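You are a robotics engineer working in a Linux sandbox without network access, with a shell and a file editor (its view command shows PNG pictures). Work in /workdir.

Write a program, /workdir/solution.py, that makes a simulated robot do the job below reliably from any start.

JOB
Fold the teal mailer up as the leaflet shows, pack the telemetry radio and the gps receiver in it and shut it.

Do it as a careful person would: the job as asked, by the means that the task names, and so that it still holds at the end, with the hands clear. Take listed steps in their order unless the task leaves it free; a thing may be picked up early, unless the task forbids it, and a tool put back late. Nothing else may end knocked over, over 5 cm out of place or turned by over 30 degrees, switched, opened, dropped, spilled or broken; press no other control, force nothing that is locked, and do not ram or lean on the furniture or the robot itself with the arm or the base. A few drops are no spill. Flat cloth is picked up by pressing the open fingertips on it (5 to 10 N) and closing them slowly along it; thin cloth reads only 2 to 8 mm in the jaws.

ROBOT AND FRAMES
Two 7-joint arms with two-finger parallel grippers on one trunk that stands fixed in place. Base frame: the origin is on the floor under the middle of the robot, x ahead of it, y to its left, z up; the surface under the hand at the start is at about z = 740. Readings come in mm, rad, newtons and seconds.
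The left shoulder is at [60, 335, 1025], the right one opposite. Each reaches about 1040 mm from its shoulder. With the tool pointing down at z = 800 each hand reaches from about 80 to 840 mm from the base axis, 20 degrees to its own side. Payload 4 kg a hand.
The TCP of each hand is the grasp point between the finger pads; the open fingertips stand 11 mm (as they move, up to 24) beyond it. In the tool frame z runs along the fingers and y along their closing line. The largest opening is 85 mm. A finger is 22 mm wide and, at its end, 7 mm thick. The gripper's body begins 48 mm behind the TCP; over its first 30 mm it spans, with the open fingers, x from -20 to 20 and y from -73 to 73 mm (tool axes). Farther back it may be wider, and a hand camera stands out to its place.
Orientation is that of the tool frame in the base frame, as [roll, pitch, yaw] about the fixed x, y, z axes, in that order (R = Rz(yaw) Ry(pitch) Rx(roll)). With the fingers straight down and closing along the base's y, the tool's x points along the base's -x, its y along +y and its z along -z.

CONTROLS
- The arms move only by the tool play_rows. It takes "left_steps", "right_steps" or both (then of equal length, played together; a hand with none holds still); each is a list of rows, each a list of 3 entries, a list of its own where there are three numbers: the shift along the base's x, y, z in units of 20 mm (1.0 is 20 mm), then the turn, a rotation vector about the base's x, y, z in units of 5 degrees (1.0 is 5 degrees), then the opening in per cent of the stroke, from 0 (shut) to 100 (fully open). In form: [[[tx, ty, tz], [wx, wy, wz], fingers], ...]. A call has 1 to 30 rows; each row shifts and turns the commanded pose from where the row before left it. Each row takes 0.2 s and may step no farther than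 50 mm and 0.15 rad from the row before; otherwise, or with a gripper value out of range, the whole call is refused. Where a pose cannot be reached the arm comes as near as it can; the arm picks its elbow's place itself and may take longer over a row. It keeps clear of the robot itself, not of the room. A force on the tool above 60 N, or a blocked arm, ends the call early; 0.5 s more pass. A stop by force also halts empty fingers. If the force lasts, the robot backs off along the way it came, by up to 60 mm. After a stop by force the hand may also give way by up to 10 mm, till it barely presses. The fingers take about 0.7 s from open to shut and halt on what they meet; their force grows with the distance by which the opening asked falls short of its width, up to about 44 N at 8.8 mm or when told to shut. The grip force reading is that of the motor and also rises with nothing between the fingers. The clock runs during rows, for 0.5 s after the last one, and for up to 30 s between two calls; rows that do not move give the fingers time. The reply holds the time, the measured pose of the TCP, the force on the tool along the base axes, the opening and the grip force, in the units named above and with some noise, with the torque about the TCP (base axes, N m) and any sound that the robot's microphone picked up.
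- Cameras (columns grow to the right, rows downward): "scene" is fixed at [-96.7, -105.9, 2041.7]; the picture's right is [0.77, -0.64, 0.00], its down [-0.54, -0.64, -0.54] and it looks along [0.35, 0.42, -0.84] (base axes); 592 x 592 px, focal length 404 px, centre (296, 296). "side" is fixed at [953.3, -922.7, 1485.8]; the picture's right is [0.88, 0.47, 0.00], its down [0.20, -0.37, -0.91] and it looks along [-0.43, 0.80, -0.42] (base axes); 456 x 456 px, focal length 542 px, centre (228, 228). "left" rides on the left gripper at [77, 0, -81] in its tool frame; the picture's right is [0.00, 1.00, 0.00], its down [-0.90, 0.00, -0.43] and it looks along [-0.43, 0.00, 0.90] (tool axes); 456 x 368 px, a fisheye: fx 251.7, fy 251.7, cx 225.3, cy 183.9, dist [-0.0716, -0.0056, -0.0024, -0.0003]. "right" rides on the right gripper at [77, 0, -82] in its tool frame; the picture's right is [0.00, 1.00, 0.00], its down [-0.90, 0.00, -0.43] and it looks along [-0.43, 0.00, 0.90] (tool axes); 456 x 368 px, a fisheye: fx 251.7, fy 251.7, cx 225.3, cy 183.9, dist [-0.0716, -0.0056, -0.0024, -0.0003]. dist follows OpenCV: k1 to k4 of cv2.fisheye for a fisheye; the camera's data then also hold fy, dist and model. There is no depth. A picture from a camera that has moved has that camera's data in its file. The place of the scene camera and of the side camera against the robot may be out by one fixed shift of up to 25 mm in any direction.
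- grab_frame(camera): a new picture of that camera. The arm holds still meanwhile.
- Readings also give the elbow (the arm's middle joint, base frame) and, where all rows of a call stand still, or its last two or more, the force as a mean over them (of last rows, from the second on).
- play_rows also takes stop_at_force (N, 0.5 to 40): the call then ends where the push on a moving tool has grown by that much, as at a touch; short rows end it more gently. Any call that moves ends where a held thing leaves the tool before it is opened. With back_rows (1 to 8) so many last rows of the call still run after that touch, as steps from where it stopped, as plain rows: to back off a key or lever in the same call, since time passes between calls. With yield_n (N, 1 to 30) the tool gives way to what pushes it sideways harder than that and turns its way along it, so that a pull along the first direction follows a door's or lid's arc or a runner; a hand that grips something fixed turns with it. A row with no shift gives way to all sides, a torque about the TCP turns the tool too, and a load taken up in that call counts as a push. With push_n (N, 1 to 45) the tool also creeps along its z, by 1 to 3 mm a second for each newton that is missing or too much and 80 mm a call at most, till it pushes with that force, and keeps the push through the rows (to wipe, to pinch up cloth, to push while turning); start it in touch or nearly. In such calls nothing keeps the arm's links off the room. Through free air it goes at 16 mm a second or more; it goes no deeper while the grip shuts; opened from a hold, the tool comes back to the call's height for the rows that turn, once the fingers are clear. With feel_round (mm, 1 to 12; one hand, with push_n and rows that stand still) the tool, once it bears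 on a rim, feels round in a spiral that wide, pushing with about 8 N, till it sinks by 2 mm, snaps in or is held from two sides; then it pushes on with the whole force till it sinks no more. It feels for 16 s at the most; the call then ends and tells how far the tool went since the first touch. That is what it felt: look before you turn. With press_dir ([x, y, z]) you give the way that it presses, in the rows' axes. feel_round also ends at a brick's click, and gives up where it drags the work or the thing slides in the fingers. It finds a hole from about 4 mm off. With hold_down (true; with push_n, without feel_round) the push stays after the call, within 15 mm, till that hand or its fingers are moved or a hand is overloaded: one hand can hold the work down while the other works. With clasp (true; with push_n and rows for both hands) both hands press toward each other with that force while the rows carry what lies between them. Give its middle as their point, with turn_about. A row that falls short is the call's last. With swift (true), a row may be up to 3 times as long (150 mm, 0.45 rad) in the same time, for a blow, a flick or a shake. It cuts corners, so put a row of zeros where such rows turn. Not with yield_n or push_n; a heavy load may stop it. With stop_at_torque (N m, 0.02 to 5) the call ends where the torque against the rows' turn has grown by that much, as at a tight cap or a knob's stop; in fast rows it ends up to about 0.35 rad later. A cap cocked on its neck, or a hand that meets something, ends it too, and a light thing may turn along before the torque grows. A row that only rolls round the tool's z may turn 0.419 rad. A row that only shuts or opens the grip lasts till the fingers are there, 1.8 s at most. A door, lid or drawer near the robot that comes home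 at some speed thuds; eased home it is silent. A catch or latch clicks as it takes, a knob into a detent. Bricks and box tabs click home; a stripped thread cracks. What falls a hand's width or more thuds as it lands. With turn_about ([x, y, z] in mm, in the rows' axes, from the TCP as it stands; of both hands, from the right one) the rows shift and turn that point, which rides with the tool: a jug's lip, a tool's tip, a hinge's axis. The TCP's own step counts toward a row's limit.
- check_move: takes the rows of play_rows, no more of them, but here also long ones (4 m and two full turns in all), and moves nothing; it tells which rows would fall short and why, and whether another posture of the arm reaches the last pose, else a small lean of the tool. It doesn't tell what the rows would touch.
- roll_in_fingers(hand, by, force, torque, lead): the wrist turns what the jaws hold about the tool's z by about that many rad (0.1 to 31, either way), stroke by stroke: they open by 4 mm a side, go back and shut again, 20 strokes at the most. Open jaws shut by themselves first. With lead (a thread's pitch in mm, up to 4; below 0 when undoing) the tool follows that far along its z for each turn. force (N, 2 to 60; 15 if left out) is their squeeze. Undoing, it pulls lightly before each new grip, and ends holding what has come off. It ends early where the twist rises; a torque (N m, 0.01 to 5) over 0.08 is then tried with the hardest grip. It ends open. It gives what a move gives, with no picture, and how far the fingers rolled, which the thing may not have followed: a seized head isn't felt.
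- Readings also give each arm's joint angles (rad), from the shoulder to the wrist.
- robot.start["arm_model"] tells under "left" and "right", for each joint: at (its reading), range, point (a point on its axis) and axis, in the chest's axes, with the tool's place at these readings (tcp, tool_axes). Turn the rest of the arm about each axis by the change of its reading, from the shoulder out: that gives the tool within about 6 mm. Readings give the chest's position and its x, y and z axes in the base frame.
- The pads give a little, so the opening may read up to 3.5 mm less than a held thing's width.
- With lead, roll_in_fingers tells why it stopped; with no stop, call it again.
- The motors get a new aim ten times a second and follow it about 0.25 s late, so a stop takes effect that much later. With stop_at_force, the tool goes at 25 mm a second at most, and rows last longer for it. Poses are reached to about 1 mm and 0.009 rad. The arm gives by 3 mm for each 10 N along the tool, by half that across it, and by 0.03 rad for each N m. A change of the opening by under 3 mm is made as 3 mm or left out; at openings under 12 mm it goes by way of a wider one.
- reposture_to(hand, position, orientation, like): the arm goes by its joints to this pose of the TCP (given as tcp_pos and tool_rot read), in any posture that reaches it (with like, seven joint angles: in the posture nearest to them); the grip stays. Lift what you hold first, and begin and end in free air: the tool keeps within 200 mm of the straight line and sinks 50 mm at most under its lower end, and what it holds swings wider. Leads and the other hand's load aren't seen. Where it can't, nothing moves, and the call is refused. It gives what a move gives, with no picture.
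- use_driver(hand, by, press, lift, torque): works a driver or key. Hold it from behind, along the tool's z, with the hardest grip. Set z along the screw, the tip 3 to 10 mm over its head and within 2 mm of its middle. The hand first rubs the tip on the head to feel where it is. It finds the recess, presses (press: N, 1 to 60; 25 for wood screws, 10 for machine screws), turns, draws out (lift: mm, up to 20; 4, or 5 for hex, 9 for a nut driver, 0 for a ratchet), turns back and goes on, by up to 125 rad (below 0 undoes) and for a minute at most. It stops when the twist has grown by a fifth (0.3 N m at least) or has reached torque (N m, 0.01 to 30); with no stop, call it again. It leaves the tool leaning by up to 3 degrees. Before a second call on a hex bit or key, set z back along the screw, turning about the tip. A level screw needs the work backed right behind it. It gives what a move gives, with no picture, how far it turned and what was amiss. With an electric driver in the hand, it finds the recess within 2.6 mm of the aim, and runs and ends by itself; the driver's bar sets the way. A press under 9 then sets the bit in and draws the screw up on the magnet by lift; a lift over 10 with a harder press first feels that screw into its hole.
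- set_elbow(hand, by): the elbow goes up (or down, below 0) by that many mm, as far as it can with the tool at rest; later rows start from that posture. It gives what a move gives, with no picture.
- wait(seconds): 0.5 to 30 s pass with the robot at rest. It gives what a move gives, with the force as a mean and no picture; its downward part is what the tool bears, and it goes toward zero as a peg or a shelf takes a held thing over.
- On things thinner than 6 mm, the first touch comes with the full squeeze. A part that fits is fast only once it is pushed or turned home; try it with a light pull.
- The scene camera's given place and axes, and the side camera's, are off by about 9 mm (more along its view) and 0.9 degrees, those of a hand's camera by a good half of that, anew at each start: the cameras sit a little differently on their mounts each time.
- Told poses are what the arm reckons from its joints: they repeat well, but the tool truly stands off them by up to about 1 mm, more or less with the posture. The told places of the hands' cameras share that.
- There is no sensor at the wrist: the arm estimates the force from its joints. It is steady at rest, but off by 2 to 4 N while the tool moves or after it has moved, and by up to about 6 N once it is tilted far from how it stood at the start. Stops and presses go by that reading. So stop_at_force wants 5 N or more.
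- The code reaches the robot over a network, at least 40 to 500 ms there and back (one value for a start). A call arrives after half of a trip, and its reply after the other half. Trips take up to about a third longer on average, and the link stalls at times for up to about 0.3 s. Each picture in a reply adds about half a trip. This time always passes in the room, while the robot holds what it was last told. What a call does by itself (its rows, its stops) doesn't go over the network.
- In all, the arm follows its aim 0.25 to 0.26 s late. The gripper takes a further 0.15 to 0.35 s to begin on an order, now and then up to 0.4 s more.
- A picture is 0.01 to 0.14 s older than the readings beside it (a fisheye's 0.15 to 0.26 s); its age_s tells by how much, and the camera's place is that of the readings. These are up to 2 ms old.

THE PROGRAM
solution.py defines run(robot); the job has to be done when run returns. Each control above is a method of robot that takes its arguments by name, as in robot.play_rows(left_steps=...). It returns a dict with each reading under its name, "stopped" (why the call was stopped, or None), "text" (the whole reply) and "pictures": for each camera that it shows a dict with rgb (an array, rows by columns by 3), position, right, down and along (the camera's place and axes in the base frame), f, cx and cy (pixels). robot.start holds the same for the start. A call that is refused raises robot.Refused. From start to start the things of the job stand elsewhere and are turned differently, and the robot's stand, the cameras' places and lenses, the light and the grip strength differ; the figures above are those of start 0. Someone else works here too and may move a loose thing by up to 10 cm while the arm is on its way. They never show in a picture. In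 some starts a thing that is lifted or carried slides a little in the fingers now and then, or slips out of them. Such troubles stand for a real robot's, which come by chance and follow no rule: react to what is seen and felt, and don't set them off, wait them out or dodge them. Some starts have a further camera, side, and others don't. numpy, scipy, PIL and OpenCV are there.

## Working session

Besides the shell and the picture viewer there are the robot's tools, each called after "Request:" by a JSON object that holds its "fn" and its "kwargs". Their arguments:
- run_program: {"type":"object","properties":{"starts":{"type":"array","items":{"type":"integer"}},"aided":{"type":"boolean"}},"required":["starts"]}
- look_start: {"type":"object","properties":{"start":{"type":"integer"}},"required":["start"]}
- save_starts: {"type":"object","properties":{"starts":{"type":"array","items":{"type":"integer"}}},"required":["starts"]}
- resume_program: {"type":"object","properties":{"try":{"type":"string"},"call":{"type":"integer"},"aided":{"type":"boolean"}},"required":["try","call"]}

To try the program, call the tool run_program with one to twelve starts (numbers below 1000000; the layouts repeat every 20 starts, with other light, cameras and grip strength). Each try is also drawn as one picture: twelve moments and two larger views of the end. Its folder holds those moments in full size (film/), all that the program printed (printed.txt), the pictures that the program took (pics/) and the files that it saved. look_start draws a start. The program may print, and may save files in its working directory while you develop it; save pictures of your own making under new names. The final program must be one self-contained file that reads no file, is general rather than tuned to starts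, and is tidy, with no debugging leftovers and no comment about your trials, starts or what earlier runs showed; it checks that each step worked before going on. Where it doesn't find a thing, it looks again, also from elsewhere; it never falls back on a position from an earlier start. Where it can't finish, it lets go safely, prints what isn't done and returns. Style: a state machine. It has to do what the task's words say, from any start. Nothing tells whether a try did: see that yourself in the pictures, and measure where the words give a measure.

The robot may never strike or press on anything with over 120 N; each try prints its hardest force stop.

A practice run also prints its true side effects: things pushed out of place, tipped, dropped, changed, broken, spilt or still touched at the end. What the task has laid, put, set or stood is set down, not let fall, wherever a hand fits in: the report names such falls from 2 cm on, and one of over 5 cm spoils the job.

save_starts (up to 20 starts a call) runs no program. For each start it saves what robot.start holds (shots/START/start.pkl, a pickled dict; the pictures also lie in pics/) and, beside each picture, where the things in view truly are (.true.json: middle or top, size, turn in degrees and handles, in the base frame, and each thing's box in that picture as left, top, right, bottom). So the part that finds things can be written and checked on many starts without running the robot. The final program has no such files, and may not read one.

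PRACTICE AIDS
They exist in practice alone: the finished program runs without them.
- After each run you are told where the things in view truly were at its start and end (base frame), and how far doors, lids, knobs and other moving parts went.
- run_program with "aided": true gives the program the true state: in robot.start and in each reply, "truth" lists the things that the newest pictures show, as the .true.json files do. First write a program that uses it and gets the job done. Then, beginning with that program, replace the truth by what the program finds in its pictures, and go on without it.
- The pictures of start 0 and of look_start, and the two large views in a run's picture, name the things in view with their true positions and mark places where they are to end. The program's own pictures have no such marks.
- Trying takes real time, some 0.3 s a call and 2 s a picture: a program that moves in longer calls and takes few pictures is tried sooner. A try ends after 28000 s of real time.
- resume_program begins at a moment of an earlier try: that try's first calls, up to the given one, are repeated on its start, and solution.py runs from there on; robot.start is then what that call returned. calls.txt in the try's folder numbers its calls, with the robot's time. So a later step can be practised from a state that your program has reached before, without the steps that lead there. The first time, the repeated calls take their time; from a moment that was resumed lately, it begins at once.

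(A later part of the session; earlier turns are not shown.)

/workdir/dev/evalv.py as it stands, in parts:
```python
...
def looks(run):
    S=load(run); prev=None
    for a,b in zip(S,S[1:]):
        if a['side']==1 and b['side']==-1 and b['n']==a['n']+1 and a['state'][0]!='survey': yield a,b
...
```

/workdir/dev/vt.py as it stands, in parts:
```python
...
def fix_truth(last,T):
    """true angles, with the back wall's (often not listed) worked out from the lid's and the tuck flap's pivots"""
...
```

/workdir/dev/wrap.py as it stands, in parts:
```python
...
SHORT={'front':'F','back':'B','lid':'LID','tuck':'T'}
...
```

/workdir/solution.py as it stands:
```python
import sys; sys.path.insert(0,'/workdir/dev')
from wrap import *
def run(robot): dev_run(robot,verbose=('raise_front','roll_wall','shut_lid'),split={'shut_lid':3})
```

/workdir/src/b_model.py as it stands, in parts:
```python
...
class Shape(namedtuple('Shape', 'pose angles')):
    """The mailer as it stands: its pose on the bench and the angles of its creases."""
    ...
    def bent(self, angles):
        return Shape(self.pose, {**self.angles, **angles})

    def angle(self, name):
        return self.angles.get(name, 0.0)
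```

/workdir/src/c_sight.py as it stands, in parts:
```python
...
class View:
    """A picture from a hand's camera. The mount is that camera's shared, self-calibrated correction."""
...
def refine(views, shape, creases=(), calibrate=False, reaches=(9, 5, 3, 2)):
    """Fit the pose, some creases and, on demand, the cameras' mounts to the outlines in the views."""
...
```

```bash
cd /workdir && cat src/a_base.py; cat dev/wrap.py; cat dv ll lf build.py
```

```text
"""Fold the teal mailer, pack the telemetry radio and the gps receiver in it, and shut it.

Lengths are in mm and angles in degrees. The bench frame has its origin on the table's plane under
the robot, x to the right, y ahead and z up. The mailer's frame has its origin under the middle of
its floor and y toward the lid. Strokes are written for the right side and mirrored for the left.
"""
import itertools
import re
from collections import Counter, namedtuple

import cv2
import numpy as np
from scipy import ndimage
from scipy.spatial.transform import Rotation

RIGHT, LEFT = 1, -1
HAND = {RIGHT: 'right', LEFT: 'left'}
UP = np.array([0.0, 0.0, 1.0])
BENCH_AXES = np.array([[0.0, 1.0, 0.0], [-1.0, 0.0, 0.0], [0.0, 0.0, 1.0]])
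BENCH_ORIGIN = np.array([0.0, 0.0, 740.0])
STROKE = 85.0
FINGER_HALF_WIDTH, FINGER_THICKNESS = 11.0, 7.2


class Trouble(Exception):
    """A step did not go as it should; the state machine looks again and decides what to do."""


# ---------------------------------------------------------------- geometry

def vec(*parts):
    return np.array(parts, float)


def unit(v):
    return np.asarray(v, float) / np.linalg.norm(v)


def sind(a):
    return np.sin(np.radians(a))


def cosd(a):
    return np.cos(np.radians(a))


def heading(v):
    return np.degrees(np.arctan2(v[1], v[0]))


def wrap(a):
    return (a + 180.0) % 360.0 - 180.0


def turn(axis, angle):
    x, y, z = unit(axis)
    cross = np.array([[0, -z, y], [z, 0, -x], [-y, x, 0]])
    return np.eye(3) + sind(angle) * cross + (1 - cosd(angle)) * cross @ cross


def stance(lean=0.0, toward=0.0, camera=-90.0):
    """Tool axes: fingers down and the camera at that heading, then the wrist leant toward a heading."""
    down = np.array([[cosd(camera), sind(camera), 0], [sind(camera), -cosd(camera), 0], [0, 0, -1]])
    return turn((-sind(toward), cosd(toward), 0), lean) @ down


def tip_reach(gap):
    """How far the fingertips stand beyond the TCP at this opening."""
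    return np.sqrt(57.49 ** 2 - (gap / 2 - 5.7) ** 2) - 33.0


def tip_radius(axes, direction, gap=0.0):
    """How far the fingertips' corners stand out from their middle along a direction."""
    return (FINGER_HALF_WIDTH * abs(direction @ axes[:, 0])
            + (gap / 2 + FINGER_THICKNESS) * abs(direction @ axes[:, 1]))


class Way(namedtuple('Way', 'tip axes gap')):
    """A pose of a hand: the point between its fingertips, its axes and its opening."""

    def __new__(cls, tip, axes, gap=0.0):
        return super().__new__(cls, np.asarray(tip, float), axes, float(gap))

    def by(self, x=0.0, y=0.0, z=0.0, gap=None):
        return Way(self.tip + (x, y, z), self.axes, self.gap if gap is None else gap)

    def on(self, side):
        flip = vec(side, 1, 1)
        return Way(self.tip * flip, flip[:, None] * self.axes * vec(1, side, 1), self.gap)

    def placed(self, pose):
        spin = turn(UP, pose[2])
        return Way(spin @ self.tip + (pose[0], pose[1], 0), spin @ self.axes, self.gap)

    @property
    def tcp(self):
        return self.tip - self.axes[:, 2] * tip_reach(self.gap)


def placed(points, pose):
    """Points of a frame with this pose (x, y, heading), in the frame around it."""
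    points = np.asarray(points, float)
    n = points.shape[-1]
    return points @ turn(UP, pose[2])[:n, :n].T + vec(pose[0], pose[1], 0)[:n]


def inverse(pose):
    return vec(*placed(-np.asarray(pose[:2], float), (0, 0, -pose[2])), -pose[2])


# ---------------------------------------------------------------- the arms

class Arms:
    """Turns hand poses in the bench frame into rows, and keeps track of what was last asked."""

    def __init__(self, robot):
        self.robot = robot
        self.state = robot.start
        self.heard = ''
        self.aim = {}
        for side in HAND:
            self.aim[side] = self.measured(side)

    def measured(self, side):
        name = HAND[side]
        axes = BENCH_AXES.T @ Rotation.from_euler('xyz', self.state[name + '_tool_rot']).as_matrix()
        tcp = (self.state[name + '_tcp_pos'] - BENCH_ORIGIN) @ BENCH_AXES
        gap = float(np.clip(self.width(side), 0, STROKE))
        return Way(tcp + axes[:, 2] * tip_reach(gap), axes, gap)

    def width(self, side):
        return self.state[HAND[side] + '_width']

    def force(self, side):
        return np.asarray(self.state[HAND[side] + '_contact_force']) @ BENCH_AXES

    def settle(self, side):
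        """Take the measured pose for the commanded one: right in free air and after a stop."""
        now, gap = self.measured(side), self.aim[side].gap
        self.aim[side] = Way(now.tcp + now.axes[:, 2] * tip_reach(gap), now.axes, gap)

    def call(self, control, **arguments):
        try:
            self.state = getattr(self.robot, control)(**arguments)
        except self.robot.Refused as refusal:
            raise Trouble(f'{control} is refused: {refusal}') from refusal
        self.heard += ' '.join(re.findall(r'heard: (.*)', self.state['text'])) + ' '

    def wait(self, seconds):
        self.call('wait', seconds=seconds)

    @staticmethod
    def rows(start, path, step):
        """For each row: its entries, the pose that it ends in and the number of its waypoint."""
        out = []
        for number, way in enumerate(path):
            shift = way.tcp - start.tcp
            twist = Rotation.from_matrix(way.axes @ start.axes.T).as_rotvec()
            count = int(max(1, np.ceil(np.linalg.norm(shift) / step), np.ceil(np.linalg.norm(twist) / 0.13)))
            marks = np.round(np.outer(np.arange(count + 1) / count, shift), 1)
            for k in range(1, count + 1):
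                axes = Rotation.from_rotvec(twist * k / count).as_matrix() @ start.axes
                end = Way(start.tcp + marks[k] + axes[:, 2] * tip_reach(way.gap), axes, way.gap)
                row = [(BENCH_AXES @ (marks[k] - marks[k - 1]) / 20).tolist(),
                       (BENCH_AXES @ np.degrees(twist) / count / 5).tolist(),
                       float(np.clip(100 * way.gap / STROKE, 0, 100))]
                out.append((row, end, number))
            start = out[-1][1]
        return out

    def play(self, paths, step=40.0, free=False, carrying=False, touch=None):
        """Move one hand or both through waypoints. Returns False where a touch or a loss ended it."""
        paths = {side: list(path) for side, path in paths.items()}
        options = {'stop_at_force': touch} if touch else {}
        for _ in range(40):
            plans = {side: self.rows(self.aim[side], path, step) for side, path in paths.items()}
            longest = max(len(plan) for plan in plans.values())
            count = min(longest, 30)
            for plan in plans.values():
                row, end, number = plan[-1]
                plan += [([[0, 0, 0], [0, 0, 0], row[2]], end, number)] * (longest - len(plan))
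            steps = {HAND[side] + '_steps': [p[0] for p in plan[:count]] for side, plan in plans.items()}
            self.call('play_rows', **steps, **options)
            text, stopped = self.state['text'], self.state['stopped']
            broke_off = re.search(r'stopped in row (\d+)', text)
            done = int(broke_off.group(1)) - 1 if stopped and broke_off else count
            for side, plan in plans.items():
                self.aim[side] = plan[min(done, count - 1)][1]
                paths[side] = paths[side][plan[min(done, longest - 1)][2]:]
                if stopped or 'out of reach' in text:
                    self.settle(side)
            if stopped:
                self.bear_down_again([side for side in HAND if side not in paths])
            if 'held thing left' in text:
                if carrying:
                    return False
            elif stopped and touch:
                return False
            elif stopped or 'out of reach' in text:
                raise Trouble(str(stopped or 'a pose is out of reach'))
            elif count == longest:
                for side in paths if free else ():
                    self.settle(side)
                return True
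        raise Trouble('a move does not come to its end')

    def bear_down_again(self, sides):
        """A stop also takes the load off a hand that was holding the work down."""
        for side in sides:
            aim = self.aim[side]
            if self.measured(side).tip[2] - aim.tip[2] > 4 and self.force(side)[2] < 9:
                self.settle(side)
                self.play({side: [aim] * 2}, step=4)

    def reposture(self, side, way, joints):
        """Go by the joints into the posture nearest to the given one."""
        turned = Rotation.from_matrix(BENCH_AXES @ way.axes).as_euler('xyz')
        self.call('reposture_to', hand=HAND[side], position=(BENCH_AXES @ way.tcp + BENCH_ORIGIN).tolist(),
                  orientation=turned.tolist(), like=list(joints))
        self.settle(side)

    def joints(self, side):
        return np.asarray(self.state[HAND[side] + '_joint angles'])

    def picture(self, side):
        return self.robot.grab_frame(camera=HAND[side])['pictures'][HAND[side]]


def eye(target, axes, distance, gap=STROKE):
    """The hand's pose from which its camera sees a point well clear of the fingers."""
    return Way(target + axes @ (vec(-77, 0, 81 + tip_reach(gap)) - distance * unit((-0.2, 0, 1))), axes, gap)
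"""dev wrapper: logs estimates against truth, saves views and job states"""
import sys,pickle,os,time,copy,traceback; sys.path[:0]=['/workdir/dev','/workdir/src']
from vt import *
import f_job; from f_job import *
SHORT={'front':'F','back':'B','lid':'LID','tuck':'T'}
for s,S in((1,'R'),(-1,'L')): SHORT.update({(a,s):S+b for a,b in(('front ear','FE'),('back ear','BE'),('outer','O'),('top','T'),('inner','I'),('wing','W'))})
def ii(v): return '('+','.join('%d'%round(a) for a in v)+')'
def f1(v): return '('+','.join('%.1f'%a for a in v)+')'
class Proxy:
    def __init__(s,robot,f):
        s.r=robot; s.f=f; s.n=0; s.start=robot.start; s.Refused=robot.Refused; s.T={}; s.last={}; s.job=None; s.truth(robot.start); s.verbose=False; s.t=0
    def truth(s,r):
        t=things(r.get('truth'))
        if t: s.last=t; s.T.update(t)
    def __getattr__(s,name):
        def call(**k):
            s.n+=1; r=getattr(s.r,name)(**k); s.truth(r); s.t=r.get('time_s',s.t)
            extra=[l.replace('; the commanded pose is now the measured one','').replace('the force on the tool changed by as much as was asked','touch').split('; the commanded')[0][:150] for l in r['text'].split('\n') if l and not l.startswith(('time_s','left_','right_','chest','left joints','right joints','head pan','stops so far'))]
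            if name!='grab_frame' and (extra or s.verbose and s.job.performing):
                J=s.job; out=[]
                for sd in HAND:
                    if HAND[sd]+'_steps' in k or extra and 'heard' not in extra[0] and J.arms.aim[sd].tip[2]<70:
                        old=J.arms.state; J.arms.state=r; w=J.arms.measured(sd); F=J.arms.force(sd); J.arms.state=old
                        pose=J.shape.pose if J.shape else (0,0,0)
                        out.append('%s%s F%s w%d'%(HAND[sd][0],ii(w.placed(inverse(pose)).tip),ii(F),w.gap))
                print('    #%d'%s.n,*out,s.changes() if s.verbose else '',*extra,file=s.f,flush=True)
            return r
        return call
    def changes(s):
        A=fix_truth(s.last,s.T)[1]; old=s.__dict__.setdefault('shown',{}); ch={k:v for k,v in A.items() if abs(v-old.get(k,0))>2}; old.update(ch)
        p=fix_truth(s.last,s.T)[0]; d=None if p is None else placed(p[:2],inverse(s.job.shape.pose))
        return ' '.join('%s=%d'%(SHORT[k],v) for k,v in ch.items())+('' if p is None else ' |%d,%d,%d'%tuple(np.round([*d,wrap(p[2]-s.job.shape.pose[2])])))
def true_items(T):
    out={}
    for kind in(RADIO,GPS):
        t=T.get(kind.name)
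        if t:
            c=bench(t['centre']); out[kind]=(c,wrap(t['yaw']+90),t['tilt'])
    return out
class DevJob(Job):
    performing=False
    def log(s,*a): print(*a,file=s.px.f,flush=True)
    def view(s,side):
        pic=s.arms.picture(side); s.shots.append(dict(pic=pic,side=side,n=s.px.n,state=s.state,truth=dict(s.px.last),T=dict(s.px.T),mount=s.mounts[side].copy(),shape=s.shape,worked=dict(s.worked),way=s.arms.aim[side]))
        return View(pic,side,s.mounts[side])
    def perform(s,side,moves,afresh=True):
        k=s.cfg.get('split',{}).get(s.state[0])
        if k and s.px.verbose:
            moves=[Move(m.ways[i:i+k],m.step,m.pause*(i+k>=len(m.ways))) for m in moves for i in range(0,len(m.ways),k)]
        s.performing=True; Job.perform(s,side,moves,afresh); s.performing=False
    def compare(s,names):
        tp,A,fresh=fix_truth(s.px.last,s.px.T)
        names=[k for k in PANELS if k in names or (k in fresh and abs(A[k]-s.shape.angle(k))>(5 if k in('back','lid','front') else 10))]
        return 'pose%s'%f1(s.shape.pose)+('' if tp is None else ' err%s'%f1((*(s.shape.pose-tp)[:2],wrap(s.shape.pose[2]-tp[2]))))+' '+' '.join('%s=%d%s'%(SHORT[k],s.shape.angle(k),('/%d' if k in fresh else '/%d?')%A[k] if k in A else '') for k in names)
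    def look(s,hopeful=True):
        w=list(s.worked); t=time.process_time()
        try: Job.look(s,hopeful)
        finally: s.log('  look',s.compare(w),'cpu%.1f'%(time.process_time()-t))
    def items_line(s):
        T=true_items(s.px.T); out=[]
        for k,it in s.items.items():
            out.append(k.name[:3]+ii(it.pose))
            if k in s.packed: out.append('in'+ii((*placed(it.pose[:2],inverse(s.shape.pose)),wrap(it.pose[2]-s.shape.pose[2]))))
            if k in T:
                c=placed((18.0*(k==RADIO),0),it.pose); out.append('err%s z%d t%d'%(ii((*(c-T[k][0][:2]),(wrap(2*(it.pose[2]-T[k][1]))/2)*(k==RADIO))),T[k][0][2],T[k][2]))
        return ' '.join(out)
    def survey(s):
        Job.survey(s); s.log('  survey',s.compare([]),s.items_line(),'lid',s.lid_side,ii(s.lid_pose),'wall',ii(s.wall_pose))
    def pick(s,kind,*a):
        r=Job.pick(s,kind,*a); s.log('  picked cam%d lean%d w%.1f'%(*r,s.arms.width(a[0])),s.items_line()); return r
    def pack(s,k): Job.pack(s,k); s.log('  packed',s.items_line())
    def park(s,k): Job.park(s,k); s.log('  parked',s.items_line())
    def recover(s):
        s.log('  TROUBLE',repr(sys.exc_info()[1])[:200]); Job.recover(s)
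    def decide(s):
        r=Job.decide(s)
        keep={k:v for k,v in s.__dict__.items() if k not in('arms','px','shots','views','cfg','saved')}
        s.saved[s.px.n]=pickle.dumps(dict(job={**keep,'state':r},aim=s.arms.aim,T=s.px.T))
        s.log('#%d %ds'%(s.px.n,s.px.t),describe(r) if r else 'END', ii(s.legs[0]) if r==('slide',) else '')
        s.px.verbose=bool(r) and r[0] in s.cfg.get('verbose',())
        if r and (r[0] in s.cfg.get('stop',()) or describe(r) in s.cfg.get('stop',())): return None
        return r
def dev_run(robot,**cfg):
    f=open('log.txt','w'); px=Proxy(robot,f); J=DevJob(px); J.px=px; px.job=J; J.shots=[]; J.cfg=cfg; J.saved={}
    if cfg.get('resume'):
        cand=cfg['resume'] if isinstance(cfg['resume'],list) else [cfg['resume']]
        def when(c): return [float(l.split()[1]) for l in open(glob.glob(f'/workdir/runs/{c[0]}*/calls.txt')[0]) if l.split()[0]==str(c[1])][0]
        folder,n=min(cand,key=lambda c:abs(when(c)-robot.start['time_s'])); old=pickle.load(open(glob.glob(f'/workdir/runs/{folder}*/states.pkl')[0],'rb')); d=pickle.loads(old[n]); J.saved={k:v for k,v in old.items() if k<=n}
        J.__dict__.update(d['job']); J.arms.aim=d['aim']; px.T={**d['T'],**px.T}; px.n=n; J.log('resumed',n,J.state)
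        if 'left_tcp_pos' not in J.arms.state: J.arms.wait(0.5)
        px.verbose=J.state[0] in cfg.get('verbose',())
        if cfg.get('hook'): cfg['hook'](J)
    try: J.run()
    except Exception: J.log(traceback.format_exc())
    finally:
        J.log('final %ds'%px.t,' '.join('%s=%d'%(SHORT[k],v) for k,v in sorted(true_angles(px.T).items(),key=lambda a:SHORT[a[0]])))
        pickle.dump(J.shots,open('shots.pkl','wb')); pickle.dump(J.saved,open('states.pkl','wb'))
#!/bin/bash
# writes a dev solution.py with the given keyword arguments; a snapshot of src is taken so edits do not disturb a run
cat > /workdir/solution.py <<X
import sys; sys.path.insert(0,'/workdir/dev')
from wrap import *
def run(robot): dev_run(robot,$1)
X
#!/bin/bash
cut -c1-${2:-200} $(ls -d /workdir/runs/* | tail -${1:-1} | head -1)/log.txt
#!/bin/bash
# lf run from_pattern to_pattern [cols]
sed -n "/$2/,/$3/p" /workdir/runs/$1*/log.txt | cut -c1-${4:-150}
import re,sys,glob
parts=[re.sub(r'^from \w+ import \*\n','\n\n',open(p).read()) for p in sorted(glob.glob('/workdir/src/?_*.py'))]
open(sys.argv[1] if len(sys.argv)>1 else '/workdir/solution.py','w').write(''.join(parts))
```

```bash
cd /workdir && ls runs | tail -20; ls dev; cat dev/evalv.py; cat dev/show.py
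```

```text
028_start5
028_start6
028_start7
028_start8
028_start9
029_start5
030_start12
030_start18
031_start5
032_start5
033_start5
034_start0
034_start2
034_start4
034_start9
035_start4
036_start2
036_start4
036_start5
036_start9
__pycache__
dry.py
dry2.py
evalv.py
geo.py
show.py
st.py
vt.py
wrap.py
xlib.py
"""evalv.py runs...: re-measure all looks, starting from the truth of the look before"""
import sys; sys.path.insert(0,'/workdir/dev')
from show import *
def looks(run):
    S=load(run); prev=None
    for a,b in zip(S,S[1:]):
        if a['side']==1 and b['side']==-1 and b['n']==a['n']+1 and a['state'][0]!='survey': yield a,b
def one(args):
    run,a,b=args
    p,A,fresh=fix_truth({**a['truth'],**b['truth']},b['T'])
    if p is None: return ''
    V=[View(s['pic'],s['side'],s['mount']) for s in(a,b)]
    w=dict(a['worked']); sh=a['shape']
    base={k:(A[k] if k in A and abs(A[k]-sh.angle(k))>14 and k not in w else sh.angle(k)) for k in set(sh.angles)}
    sh=Shape(sh.pose,base).bent(w); doubt=list(w)
    if sh.angle('back')>10: doubt+=[k for k in('back','lid') if k not in doubt]
    t=time.time()
    try: m=measure(V,sh,doubt)
    except Trouble: return f'{run} #{a["n"]} FAIL'
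    e=(*(m.pose-p)[:2],wrap(m.pose[2]-p[2])); bad=[k for k in doubt if k in A and abs(m.angle(k)-A[k])>TH]
    if bad or max(map(abs,e))>1.6 or ALL: return f'{run} #{a["n"]} {describe(a["state"])} err{f1(e)} '+' '.join('%s=%d/%d%s'%(SHORT[k],m.angle(k),A.get(k,-99),'' if k in fresh else '?') for k in (doubt if ALL else bad))+' %.1fs'%(time.time()-t)
    return ''
TH=float(os.environ.get('TH',5)); ALL=os.environ.get('ALL')
if __name__=='__main__':
    from multiprocessing import Pool
    cv2.setNumThreads(1)
    jobs=[(os.path.basename(os.path.dirname(f)),a,b) for r in sys.argv[1:] for f in sorted(glob.glob(f'/workdir/runs/{r}*/shots.pkl')) for a,b in looks(os.path.basename(os.path.dirname(f)))]
    with Pool(2) as P: out=P.map(one,jobs)
    print('\n'.join(filter(None,out))); print(len(jobs),'looks')
"""show.py run n1 n2 ...: views (by call number, nearest) with the fitted/true outline"""
import sys; sys.path.insert(0,'/workdir/dev')
from wrap import *
def load(run): return pickle.load(open((glob.glob(f'/workdir/runs/{run}/shots.pkl') or glob.glob(f'/workdir/runs/{run}*/shots.pkl'))[0],'rb'))
def tshape(s):
    p,A,_=fix_truth(s['truth'],s['T']); return None if p is None else Shape(p,A)
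def draw(s,shape=None,k=1.5,crop=None):
    v=View(s['pic'],s['side'],s['mount']); im=cv2.resize(s['pic']['rgb'][...,::-1].copy(),None,fx=k,fy=k,interpolation=cv2.INTER_CUBIC)
    if shape is not None:
        for h in shape.points(HULLS): cv2.polylines(im,[np.round(((v.project(h[0])+.5)*k-.5)*8).astype(np.int32)],True,(0,0,255),1,cv2.LINE_AA,3)
    cv2.putText(im,'#%d %s'%(s['n'],HAND[s['side']]),(5,20),0,.6,(255,0,255),2)
    return im
def tile(ims,cols):
    ims=ims+[np.zeros_like(ims[0])]*(-len(ims)%cols); return np.vstack([np.hstack(ims[i:i+cols]) for i in range(0,len(ims),cols)])
if __name__=='__main__':
    S=load(sys.argv[1]); ims=[]; k=float(os.environ.get('K',1.3))
    for a in sys.argv[2:]:
        s=min(S,key=lambda s:abs(s['n']-int(a))); ims.append(draw(s,tshape(s) if os.environ.get('T') else None,k))
    cv2.imwrite('/workdir/v/a.png',tile(ims,2 if len(ims)<5 else 3))
```

View /workdir/start0/pics/000_scene.png

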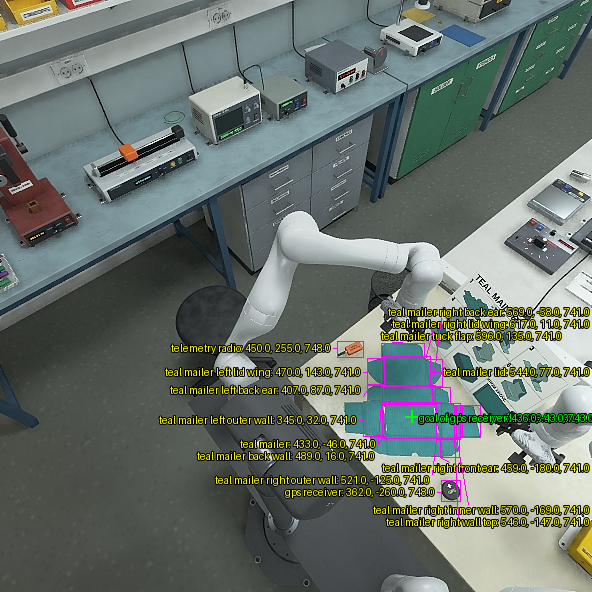

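```bash
cd /workdir && cut -c1-220 runs/036_start9/log.txt; echo ------; ./lf 036_start5 'fold first' 'final' 220
```

```text
  survey pose(-51.7,492.5,-6.6) err(0.3,-0.3,-0.0)  gps(285,532,0) err(1,-1,0) z8 t0 tel(-351,587,13) err(3,-2,-6) z8 t0 lid 1 (40,380,0) wall (0,495,0)
#25 43s slide (40,380,0)
  look pose(40.5,378.3,-0.8) err(0.2,-0.7,-0.0)  cpu0.2
#34 73s bend tuck 
  look pose(41.4,377.2,-1.1) err(0.4,0.0,0.1) T=18/18? cpu0.2
#50 106s raise lid 
    #64 l(-141,-22,12) F(0,0,-1) w40  stopped in row 3 (left hand): the held thing left the tool
  look pose(40.3,377.7,-1.2) err(0.3,0.3,0.1) B=84/83 LID=2/1 T=18/19 cpu0.8
#68 156s slide (0,495,0)
  look pose(0.3,498.7,-0.5) err(0.0,-0.3,-0.1)  cpu0.7
#77 175s raise front 
    #78 r(55,8,66) F(1,0,1) w0 RBE=-5 B=78 LBE=-5 T=19 |0,0,0
    #83 l(-14,-131,89) F(-1,-2,-1) w69  |0,0,0
    #84 l(-14,-129,0) F(-1,-1,1) w69  |0,0,0
    #85 l(-15,-117,0) F(-2,-15,3) w70  |-1,6,-1
    #86 l(-14,-97,34) F(0,-1,-2) w69 F=2 |-1,9,-1
    #87 l(-14,-127,103) F(0,-1,1) w69  |-1,9,-1
    #88 l(-35,-127,3) F(1,-2,0) w0  |-1,9,-1
    #89 l(-35,-31,42) F(1,-2,-2) w0  |-1,9,-1
    #90 l(-35,-17,28) F(1,-1,0) w0  |-1,9,-1
    #91  |-1,9,-1
    #92 l(-35,-81,41) F(2,0,-1) w0  |-1,9,-1
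    #93 l(-95,-109,120) F(-1,-3,-1) w0  |-1,9,-1
  look pose(-0.6,503.2,-1.9) err(-0.3,-0.8,-0.0) F=-2/2? cpu0.8
#97 224s raise front 
    #98 r(56,9,67) F(0,0,1) w0  |0,1,0
    #103 l(-14,-128,90) F(0,-2,-2) w70  |0,1,0
    #104 l(-13,-130,0) F(1,-3,1) w70  |0,1,0
    #105 l(-14,-117,0) F(-4,-14,6) w70  |-1,7,-1
    #106 l(-15,-105,33) F(-4,-12,2) w70 F=36 |-1,8,-1
    #107 l(-13,-128,104) F(-1,-2,0) w70 F=13 |-1,8,-1
    #108 l(-35,-129,3) F(-1,-2,-1) w0  |-1,8,-1
    #109 l(-34,-32,43) F(1,-4,1) w0 F=119 |-2,9,-1
    #110 l(-34,-18,32) F(0,-6,5) w0 RFE=-7 LFE=-7 F=139 |-2,9,-1
    #111 RFE=-10 LFE=-10 |-2,9,-1
    #112 l(-35,-82,40) F(1,-3,-2) w0 RFE=0 LFE=0 F=83 |-2,9,-1
    #113 l(-95,-111,120) F(0,-1,-1) w0  |-2,9,-1
  look pose(-1.4,508.6,-3.6) err(-0.4,-0.4,0.0) F=84/83? cpu0.7
#117 279s bend inner right 
  look pose(-1.0,509.4,-3.6) err(0.0,-0.2,0.0) RI=25/22 cpu0.7
#131 309s bend inner left 
  look pose(-1.5,510.1,-3.5) err(-0.3,-0.3,0.1) LI=24/20 cpu0.7
#145 337s fold ears left 
  look pose(1.5,515.5,-7.3) err(0.5,-0.3,0.1) F=67/67? B=67/68 LFE=100/100 LBE=94/92 cpu0.8
#166 386s slide (0,495,0)
  look pose(-0.9,500.8,-2.2) err(0.3,-0.2,0.1)  cpu0.7
#175 405s right walls left 
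  look pose(-1.2,501.5,-2.5) err(-0.2,-0.3,0.1) F=84/83? B=82/83 LID=5/1 cpu0.7
#195 453s roll wall left 
    #196 r(56,-8,68) F(0,2,0) w0 RI=22 LI=20 LFE=100 B=83 LBE=92 RW=-7 |0,0,0
    #201 l(-231,0,129) F(-2,0,1) w0  |0,1,0
    #202 l(-221,0,8) F(0,-1,-1) w0  |0,1,0
    #203 l(-168,0,72) F(-1,3,-2) w0 LI=37 LT=8 LO=29 |0,1,0
    #204 l(-72,0,60) F(-2,4,-1) w67 LI=43 LT=12 LO=91 LBE=100 |0,1,0
    #205 l(-80,1,28) F(0,-1,5) w19 LI=131 LT=28 LFE=89 LBE=89 |0,1,0
    #206 l(-85,1,25) F(0,-1,2) w9 LI=121 LT=57 |0,1,0
    #207 l(-85,0,22) F(2,-3,-1) w16 LT=50 |0,1,0
    #208 l(-84,25,31) F(5,-4,1) w16 LT=47 |-1,2,0
    #209 l(-83,24,17) F(0,-8,27) w16 LI=102 LT=71 |-1,2,0
    #210 l(-86,25,17) F(-2,-8,28) w10 LI=110 |-1,2,0
    #211 l(-84,25,16) F(0,-6,23) w16 LI=93 LT=86 F=86 B=86 |-1,2,0 heard: click, click
    #212 l(-84,5,95) F(0,-2,-2) w30  |-1,2,0
  look pose(-1.0,502.2,-2.9) err(0.9,-0.5,0.0) F=89/87? B=91/88 LID=-4/1 LO=89/89 cpu0.7
#216 507s fold ears right 
  look pose(-0.2,501.5,-3.4) err(0.2,-0.4,-0.0) F=89/89? B=92/88 LID=-4/1 RFE=96/96? RBE=92/93 cpu0.3
#234 555s roll wall right 
    #235 l(-84,-16,100) F(0,-1,-1) w29 RFE=96 RBE=93 LT=84 F=89 B=88 |0,0,0
    #236 l(-84,-5,31) F(0,-2,3) w9 LI=96 |1,1,0
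    #237 r(230,0,128) F(1,1,0) w0  |0,0,0
    #238 r(221,-1,8) F(1,1,0) w0  |0,1,0
    #239 r(167,0,72) F(2,1,-2) w0 RT=9 RI=40 RO=26 |0,1,0
    #240 r(72,0,60) F(2,0,2) w68 RT=11 RI=45 RO=90 |0,0,0
    #241 r(80,0,28) F(-1,1,4) w18 RT=29 RI=132 RFE=90 RBE=90 |0,1,0
    #242 r(85,1,25) F(3,-1,7) w9 RT=57 RI=122 |0,1,1
    #243 r(84,0,22) F(-2,1,-1) w16 RT=48 |1,0,0
    #244 r(84,25,32) F(-1,-2,0) w16 RT=43 RI=124 |2,1,1
    #245 r(83,24,16) F(0,-6,31) w16 RT=73 RI=98 |2,0,0
    #246 r(86,24,16) F(0,-7,26) w9 RT=70 RI=109 |2,-1,1
    #247 r(84,25,15) F(0,-2,25) w16 RT=88 RI=92 |1,0,0 heard: click, click
    #248 r(85,5,95) F(0,0,0) w30  |-1,1,0
  look pose(-0.6,501.6,-2.8) err(0.1,-0.4,0.3) F=89/89? B=87/89 LID=4/1 RO=89/89 cpu0.7
#252 603s pack telemetry radio 
  picked cam18 lean12 w31.9 gps(285,532,0) err(1,-1,0) z8 t0 tel(-354,585,19) err(-1,-1,0) z8 t0
  look pose(-0.2,502.1,-3.1) err(0.6,0.1,0.0)  cpu0.1
  packed gps(285,532,0) err(1,-1,0) z8 t0 tel(-31,516,-56) in(-32,12,-52) err(0,1,3) z11 t0
#265 628s pack gps receiver 
  picked cam-120 lean19 w51.7 gps(282,529,0) err(-3,-4,0) z8 t0 tel(-31,516,-56) in(-32,12,-52) err(0,1,3) z11 t0
  look pose(-0.6,502.1,-2.9) err(0.1,0.1,0.2)  cpu0.2
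  packed gps(30,520,0) in(30,20,3) err(0,1,0) z11 t0 tel(-31,516,-56) in(-31,12,-53) err(0,1,3) z11 t0
#278 654s fold first wing 
  look pose(-1.3,503.5,-2.8) err(-0.3,1.0,0.2) LID=4/-1 LW=100/101 cpu0.2
#294 692s fold wing and tuck 
  look pose(-2.9,502.6,-3.0) err(0.1,-0.4,0.1) LID=3/-1 T=32/34 RW=104/103 cpu0.3
#323 757s fold wing and tuck 
  look pose(-3.8,502.7,-4.1) err(0.4,-0.5,0.1) LID=3/-1 T=57/60 RW=102/103 cpu0.2
#352 825s shut lid 
    #353 r(90,-32,130) F(2,0,0) w0 LW=100 RW=103 T=60 |0,0,0
    #358 l(-30,77,227) F(0,0,-2) w60  |0,1,0
    #359 l(-30,77,198) F(1,-2,-1) w60  |0,1,0
    #360 l(-30,55,175) F(1,0,1) w50 LID=2 T=73 |0,1,0
    #361 l(-30,34,149) F(-2,-4,11) w35 LID=11 T=115 |0,1,0
    #362 l(-31,7,124) F(-2,2,1) w39 B=91 LID=28 |0,6,-3
    #363 l(-30,-14,93) F(0,-1,2) w44 LID=54 T=110 |0,6,-3
    #364 l(-30,-17,80) F(-1,-4,2) w48 LID=64 T=107 |0,6,-3
    #366 r(176,-16,110) F(0,0,-1) w0 T=104 |0,10,-3
    #368 l(-30,-29,84) F(-1,-1,-1) w45  |-2,0,-1
    #369 l(-29,-40,66) F(0,0,1) w45 LID=82 T=96 |-1,-4,0
    #370 l(-29,-40,58) F(0,-2,1) w45 LID=90 T=89 |-1,-4,0
    #371  |-1,-4,0
    #372 l(-30,-40,137) F(-1,-1,-2) w45  |-1,-4,0
  look pose(-5.1,498.1,-4.2) err(0.3,-1.1,0.0) LID=90/90? RW=92/103 cpu0.2
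#375 874s END 
final 874s B=91 F=89 LBE=89 LFE=89 LI=96 LID=90 LO=89 LT=82 LW=100 RBE=89 RFE=89 RI=92 RO=89 RT=86 RW=103 T=89
------
#298 657s fold first wing 
  look pose(-3.0,505.2,-3.2) err(0.9,1.8,0.2) LW=101/100 cpu0.2
#314 691s fold wing and tuck 
  look pose(-3.0,505.2,-3.2) err(1.6,1.3,0.2) LID=0/-1 T=19/53 RW=0/103 cpu0.8
  TROUBLE Trouble('the mailer is not seen where and as it should be')
  look pose(-3.3,506.4,-3.7) err(1.3,2.5,-0.3) LID=0/-1 T=50/53 RW=14/103 cpu0.3
#345 750s fold wing and tuck 
    #348 l(35,-25,32) F(0,-1,8) w0  stopped in row 1 (left hand): touch
  TROUBLE Trouble('something lies under the fingertips')
  look pose(-5.0,523.5,-12.9) err(0.8,-0.1,-0.1) LID=6/7 T=64/64 RW=17/103 cpu0.2
#353 765s slide (0,495,0)
  look pose(3.6,499.3,-2.0) err(0.6,0.9,-0.3) RW=17/103 cpu0.1
#360 781s fold wing and tuck 
    #363 l(37,-25,34) F(0,-1,7) w0  stopped in row 1 (left hand): touch
  TROUBLE Trouble('something lies under the fingertips')
  look pose(2.2,517.2,-12.1) err(0.2,-0.2,0.0) LID=15/17 T=69/68 RW=26/103 cpu0.2
#368 796s slide (0,495,0)
  look pose(0.0,495.0,0.0) err(-22.3,-5.7,4.2) RW=26/102 cpu0.6
  TROUBLE Trouble('the mailer is not seen where and as it should be')
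  look pose(0.0,495.0,0.0) err(-22.3,-5.7,4.2) RW=26/102 cpu0.6
  TROUBLE Trouble('the mailer is not seen where and as it should be')
  survey pose(21.9,502.8,-3.6) err(-0.3,2.2,0.6) RW=26/102 tel(-23,495,121) in(-44,-11,125) err(7,7,22) z11 t0 gps(20,511,0) in(-2,8,4) err(19,-9,0) z11 t0 lid 1 (40,380,0) wall (0,495,0)
#389 828s slide (0,495,0)
  look pose(0.0,495.0,0.0) err(-3.3,-10.0,1.3) RW=26/102 cpu0.6
  TROUBLE Trouble('the mailer is not seen where and as it should be')
  look pose(0.0,495.0,0.0) err(-3.3,-10.0,1.3) RW=26/102 cpu0.6
  TROUBLE Trouble('the mailer is not seen where and as it should be')
  survey pose(3.1,507.4,0.2) err(-0.2,2.4,1.5) RW=26/102 tel(-23,495,121) in(-26,-13,121) err(25,6,19) z11 t0 gps(20,511,0) in(17,4,0) err(38,-11,0) z11 t0 lid 1 (40,380,0) wall (0,495,0)
#410 860s slide (0,495,0)
  look pose(0.0,495.0,0.0) err(-2.1,-11.0,1.3) RW=26/102 cpu0.6
  TROUBLE Trouble('the mailer is not seen where and as it should be')
  look pose(0.0,495.0,0.0) err(-2.1,-11.0,1.3) RW=26/102 cpu0.6
  TROUBLE Trouble('the mailer is not seen where and as it should be')
  survey pose(1.6,506.7,-1.4) err(-0.6,0.7,-0.1) RW=26/102 tel(-23,495,121) in(-24,-13,123) err(27,6,19) z11 t0 gps(20,511,0) in(19,5,1) err(39,-11,0) z11 t0 lid 1 (40,380,0) wall (0,495,0)
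#431 891s slide (0,495,0)
  look pose(0.0,495.0,0.0) err(-3.0,-10.4,1.0) RW=26/102 cpu0.6
  TROUBLE Trouble('the mailer is not seen where and as it should be')
  look pose(0.0,495.0,0.0) err(-3.0,-10.4,1.0) RW=26/102 cpu0.6
  TROUBLE Trouble('the mailer is not seen where and as it should be')
  survey pose(2.7,506.4,-1.2) err(-0.3,1.0,-0.2) RW=26/102 tel(-23,495,121) in(-25,-12,122) err(26,6,19) z11 t0 gps(20,511,0) in(18,5,1) err(39,-9,0) z11 t0 lid 1 (40,380,0) wall (0,495,0)
#452 922s slide (0,495,0)
  look pose(0.0,495.0,0.0) err(-3.3,-9.6,1.0) RW=26/102 cpu0.6
  TROUBLE Trouble('the mailer is not seen where and as it should be')
  look pose(0.0,495.0,0.0) err(-3.3,-9.6,1.0) RW=26/102 cpu0.6
  TROUBLE Trouble('the mailer is not seen where and as it should be')
  survey pose(2.8,505.5,-1.2) err(-0.4,1.0,-0.3) RW=26/102 tel(-23,495,121) in(-26,-11,122) err(25,7,19) z11 t0 gps(20,511,0) in(17,6,1) err(38,-8,0) z11 t0 lid 1 (40,380,0) wall (0,495,0)
#473 954s slide (0,495,0)
  look pose(0.0,495.0,0.0) err(-3.1,-10.4,1.0) RW=26/102 cpu0.6
  TROUBLE Trouble('the mailer is not seen where and as it should be')
  look pose(0.0,495.0,0.0) err(-3.1,-10.4,1.0) RW=26/102 cpu0.7
  TROUBLE Trouble('the mailer is not seen where and as it should be')
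  survey pose(2.9,508.5,0.4) err(-0.2,3.1,1.4) RW=26/102 tel(-23,495,121) in(-26,-14,121) err(25,6,19) z11 t0 gps(20,511,0) in(17,3,0) err(37,-8,0) z11 t0 lid 1 (40,380,0) wall (0,495,0)
#494 985s slide (0,495,0)
  look pose(0.0,495.0,0.0) err(-2.7,-9.3,1.6) RW=26/102 cpu0.6
  TROUBLE Trouble('the mailer is not seen where and as it should be')
  look pose(0.0,495.0,0.0) err(-2.7,-9.3,1.6) RW=26/102 cpu0.6
  TROUBLE Trouble('the mailer is not seen where and as it should be')
  survey pose(2.5,506.4,-0.3) err(-0.2,2.1,1.3) RW=26/102 tel(-23,495,121) in(-25,-12,121) err(27,7,19) z11 t0 gps(20,511,0) in(18,5,0) err(38,-5,0) z11 t0 lid 1 (40,380,0) wall (0,495,0)
#515 1017s slide (0,495,0)
  look pose(0.0,495.0,0.0) err(-4.0,-10.3,0.9) RW=26/102 cpu0.6
  TROUBLE Trouble('the mailer is not seen where and as it should be')
  look pose(0.0,495.0,0.0) err(-4.0,-10.3,0.9) RW=26/102 cpu0.6
  TROUBLE Trouble('the mailer is not seen where and as it should be')
final 1033s B=89 F=89 LBE=89 LFE=89 LI=95 LID=11 LO=89 LT=84 LW=99 RBE=89 RFE=89 RI=91 RO=89 RT=87 RW=102 T=64
```

```bash
cd /workdir && ALL=1 python3 dev/evalv.py 036 | grep -E "wing|shut|check|looks|FAIL"; cat dev/vt.py
```

```text
036_start2 #290 fold first wing err(-0.1,0.2,-0.3) LW=104/100 B=92/90 LID=-4/-1 0.7s
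036_start2 #318 fold wing and tuck err(0.0,0.4,-0.2) LID=-4/-1 RW=99/103 T=56/56 B=92/90 0.7s
036_start2 #343 shut lid err(-0.3,0.4,0.1) LID=84/85? B=90/90? 0.6s
036_start4 #298 check err(1.8,0.3,-0.0) LW=3/0 B=88/89 LID=2/0 0.7s
036_start4 #306 check err(1.8,0.4,-0.1) LW=3/0 B=88/89 LID=2/0 0.7s
036_start4 #322 fold first wing err(1.6,0.9,-0.1) LW=105/103 B=92/90 LID=-4/-1 0.7s
036_start4 #351 fold wing and tuck err(1.6,0.3,-0.1) LID=0/-1 RW=103/103 T=54/55 B=89/89 0.7s
036_start4 #354 check err(1.5,0.4,-0.1) LID=0/-1 RW=102/103 T=54/55 B=89/89 0.7s
036_start4 #362 check err(2.0,0.2,-0.1) LID=6/7 RW=101/103 T=65/65 B=90/89 0.7s
036_start4 #377 check err(1.8,0.2,0.1) LID=16/17 RW=102/103 T=68/68 B=89/89 0.7s
036_start4 #426 FAIL
036_start4 #433 FAIL
036_start4 #440 FAIL
036_start4 #454 FAIL
036_start4 #468 FAIL
036_start4 #489 FAIL
036_start4 #496 FAIL
036_start4 #503 FAIL
036_start5 #313 fold first wing err(0.6,-0.6,-0.0) LW=103/100 B=90/89 LID=-2/-1 0.7s
036_start5 #341 fold wing and tuck err(0.3,-0.2,-0.1) LID=0/-1 RW=104/103 T=52/53 B=88/89 0.7s
036_start5 #344 check err(0.6,-0.3,-0.1) LID=0/-1 RW=105/103 T=52/53 B=88/89 0.7s
036_start5 #352 check err(0.8,-0.2,-0.0) LID=7/7 RW=100/103 T=64/64 B=89/89 0.7s
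036_start5 #367 check err(0.1,-0.6,0.1) LID=16/17 RW=102/103 T=69/68 B=89/89 0.7s
036_start5 #377 check err(0.5,-0.1,-0.2) B=90/89 LID=11/12 0.6s
036_start5 #398 check err(-0.0,-0.1,-0.2) B=90/89 LID=10/11 0.6s
036_start5 #419 check err(0.3,-0.5,0.0) B=90/89 LID=11/11 0.6s
036_start5 #440 check err(0.6,-0.3,-0.1) B=90/89 LID=10/11 0.6s
036_start5 #461 check err(0.5,-0.0,-0.2) B=90/89 LID=10/11 0.6s
036_start5 #482 check err(0.6,-0.2,-0.2) B=90/89 LID=10/11 0.7s
036_start5 #503 check err(0.3,-0.2,-0.1) B=90/89 LID=10/11 0.7s
036_start5 #524 check err(0.2,-0.4,-0.2) B=90/89 LID=10/11 0.6s
036_start9 #293 fold first wing err(-0.1,-0.5,-0.4) LW=102/101 B=91/90 LID=-4/-1 0.6s
036_start9 #322 fold wing and tuck err(0.3,-0.3,0.2) LID=-2/-1 RW=104/103 T=34/34 B=90/90 0.7s
036_start9 #351 fold wing and tuck err(0.5,-0.4,0.3) LID=-2/-1 RW=102/103 T=60/60 B=91/90 0.7s
036_start9 #374 shut lid err(0.4,-0.5,-0.1) LID=88/90? B=91/91? 0.6s
122 looks
import sys,pickle,glob,time; sys.path.insert(0,'/workdir/src')
from c_sight import *
np.set_printoptions(precision=1,suppress=True,linewidth=200)
NAMES={'front wall':'front','back wall':'back','lid':'lid','tuck flap':'tuck'}
for s,n in HAND.items(): NAMES.update({f'{n} {a}':(b,s) for a,b in (('lid wing','wing'),('front ear','front ear'),('back ear','back ear'),('outer wall','outer'),('wall top','top'),('inner wall','inner'))})
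NAMES={'teal mailer '+k:v for k,v in NAMES.items()}
def things(t):
    t=t or []
    return {x['name']:x for x in (t.get('things',[]) if isinstance(t,dict) else t)}
def bench(p): return (np.array(p,float)-BENCH_ORIGIN)@BENCH_AXES
def true_angles(T): return {NAMES[k]:v['now'] for k,v in T.items() if k in NAMES}
def true_pose(last,A):
    F=fold(A); P=[];Q=[]
    for k,v in last.items():
        n=NAMES.get(k)
        if n in('front','back') or (isinstance(n,tuple) and n[0] in('outer','top','inner')):
            pn=PANELS[n]; R,t=F[pn.parent]; P.append((R@vec(*pn.hinge,1.35)+t)[:2]); Q.append(bench(v['pivot'])[:2])
    m=last.get('teal mailer')
    if m is None: return None
    c=bench(m['centre'])[:2]; yaw=m['yaw']+90
    if len(P)>=4:
        P=np.array(P+[(0,0)]);Q=np.array(Q+[c]);a=P-P.mean(0);b=Q-Q.mean(0); yaw=np.degrees(np.arctan2((a[:,0]*b[:,1]-a[:,1]*b[:,0]).sum(),(a*b).sum())); c=Q.mean(0)-placed(P.mean(0),(0,0,yaw))
    return vec(*c,wrap(yaw))
def survey(s):
    d=pickle.load(open(sorted(glob.glob(f'/workdir/runs/*_start{s}/survey.pkl'))[-1],'rb')); M={k:np.zeros(6) for k in HAND}
    return [View(v['pic'],v['side'],M[v['side']]) for v in d['views']],M,d

def fix_truth(last,T):
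    """true angles, with the back wall's (often not listed) worked out from the lid's and the tuck flap's pivots"""
    A=true_angles(T); L=true_angles(last); p=true_pose(last,A) if A else None
    if p is not None and 'back' not in L:
        for nm,key in(('teal mailer tuck flap','tuck'),('teal mailer lid','lid')):
            if nm in last and (key=='lid' or 'lid' in L):
                q=placed(bench(last[nm]['pivot']),inverse(p)); F=fold({'lid':A.get('lid',0)}); R,t=F[PANELS[key].parent]; m=R@vec(*PANELS[key].hinge,1.35)+t
                A['back']=heading((q[1]-54,q[2]-1.6))-heading((m[1]-54,m[2]-1.35)); L['back']=A['back']; break
    return p,A,set(L)
```

```bash
cd /workdir && cat > v/t1.py <<'E'
import sys; sys.path.insert(0,'/workdir/dev')
from evalv import *
for run,n in(('036_start5',341),('036_start4',351),('036_start9',351),('036_start2',318)):
    for a,b in looks(run):
        if a['n']==n:
            p,A,fresh=fix_truth({**a['truth'],**b['truth']},b['T'])
            print(run,{SHORT[k]:(round(a['shape'].angle(k)),round(A.get(k,-99))) for k in SHORT},a['worked'])
            V=[View(s['pic'],s['side'],s['mount']) for s in(a,b)]
            sh=a['shape'].bent(a['worked'])
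            for nm,s in(('exp',sh),('true',Shape(p,A))):
                f=refine(V,s,reaches=(14,9,5)); print(nm,f.edges,f.share,f.shape.pose-p)
                f=refine(V,s,list(a['worked']),reaches=(6,4,3,2)); print(nm,f.edges,f.share,f.shape.pose-p)
E
python3 v/t1.py; T=1 K=1.6 python3 dev/show.py 036_start5 341 342
```

```text
036_start5 {'F': (90, 90), 'B': (90, 90), 'LID': (0, -1), 'T': (19, 54), 'RFE': (90, 90), 'RBE': (90, 90), 'RO': (91, 90), 'RT': (90, 88), 'RI': (90, 91), 'RW': (0, 104), 'LFE': (90, 90), 'LBE': (90, 90), 'LO': (89, 90), 'LT': (90, 82), 'LI': (90, 97), 'LW': (102, 101)} {'lid': 3, ('wing', 1): 102, 'tuck': 57}
exp 179 0.49175824175824173 [ 4.3  5.6 -0. ]
exp 408 0.983132530120482 [ 0.2 -0.1 -0.2]
true 403 0.9664268585131894 [-0.1 -0.  -0.1]
true 402 0.9663461538461539 [-0.1  0.1 -0.1]
036_start4 {'F': (90, 90), 'B': (90, 90), 'LID': (0, -1), 'T': (19, 56), 'RFE': (90, 90), 'RBE': (90, 90), 'RO': (90, 90), 'RT': (90, 85), 'RI': (90, 94), 'RW': (0, 104), 'LFE': (90, 90), 'LBE': (90, 90), 'LO': (90, 90), 'LT': (90, 85), 'LI': (90, 95), 'LW': (104, 103)} {'lid': 3, ('wing', 1): 102, 'tuck': 57}
exp 179 0.48509485094850946 [ 6.   6.3 -0.1]
exp 418 0.9858490566037735 [ 1.5  0.4 -0.1]
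true 412 0.9739952718676123 [ 1.3  0.  -0.1]
true 424 0.9837587006960556 [ 1.3  0.4 -0.1]
036_start9 {'F': (90, 90), 'B': (87, 91), 'LID': (3, -1), 'T': (32, 61), 'RFE': (90, 90), 'RBE': (90, 90), 'RO': (90, 90), 'RT': (90, 87), 'RI': (90, 92), 'RW': (104, 104), 'LFE': (90, 90), 'LBE': (90, 90), 'LO': (89, 90), 'LT': (90, 82), 'LI': (90, 97), 'LW': (100, 101)} {'lid': 3, ('wing', 1): 102, 'tuck': 57}
exp 347 0.8589108910891089 [ 0.3 -1.5 -0. ]
exp 356 0.9012658227848102 [ 0.4 -0.5  0.1]
true 373 0.9713541666666666 [ 0.3 -0.5  0.3]
true 376 0.9740932642487047 [ 0.3 -0.4  0.3]
036_start2 {'F': (90, 90), 'B': (92, 90), 'LID': (-4, -1), 'T': (19, 56), 'RFE': (90, 90), 'RBE': (90, 90), 'RO': (90, 90), 'RT': (90, 84), 'RI': (90, 95), 'RW': (0, 104), 'LFE': (90, 90), 'LBE': (90, 90), 'LO': (90, 90), 'LT': (90, 77), 'LI': (90, 102), 'LW': (104, 100)} {'lid': 3, ('wing', 1): 102, 'tuck': 57}
exp 139 0.4911660777385159 [1.1 2.6 0.1]
exp 379 1.0 [ 0.   0.5 -0.2]
true 351 0.9538043478260869 [-0.2 -0.2 -0. ]
true 358 0.9728260869565217 [-0.3  0.2  0. ]
```

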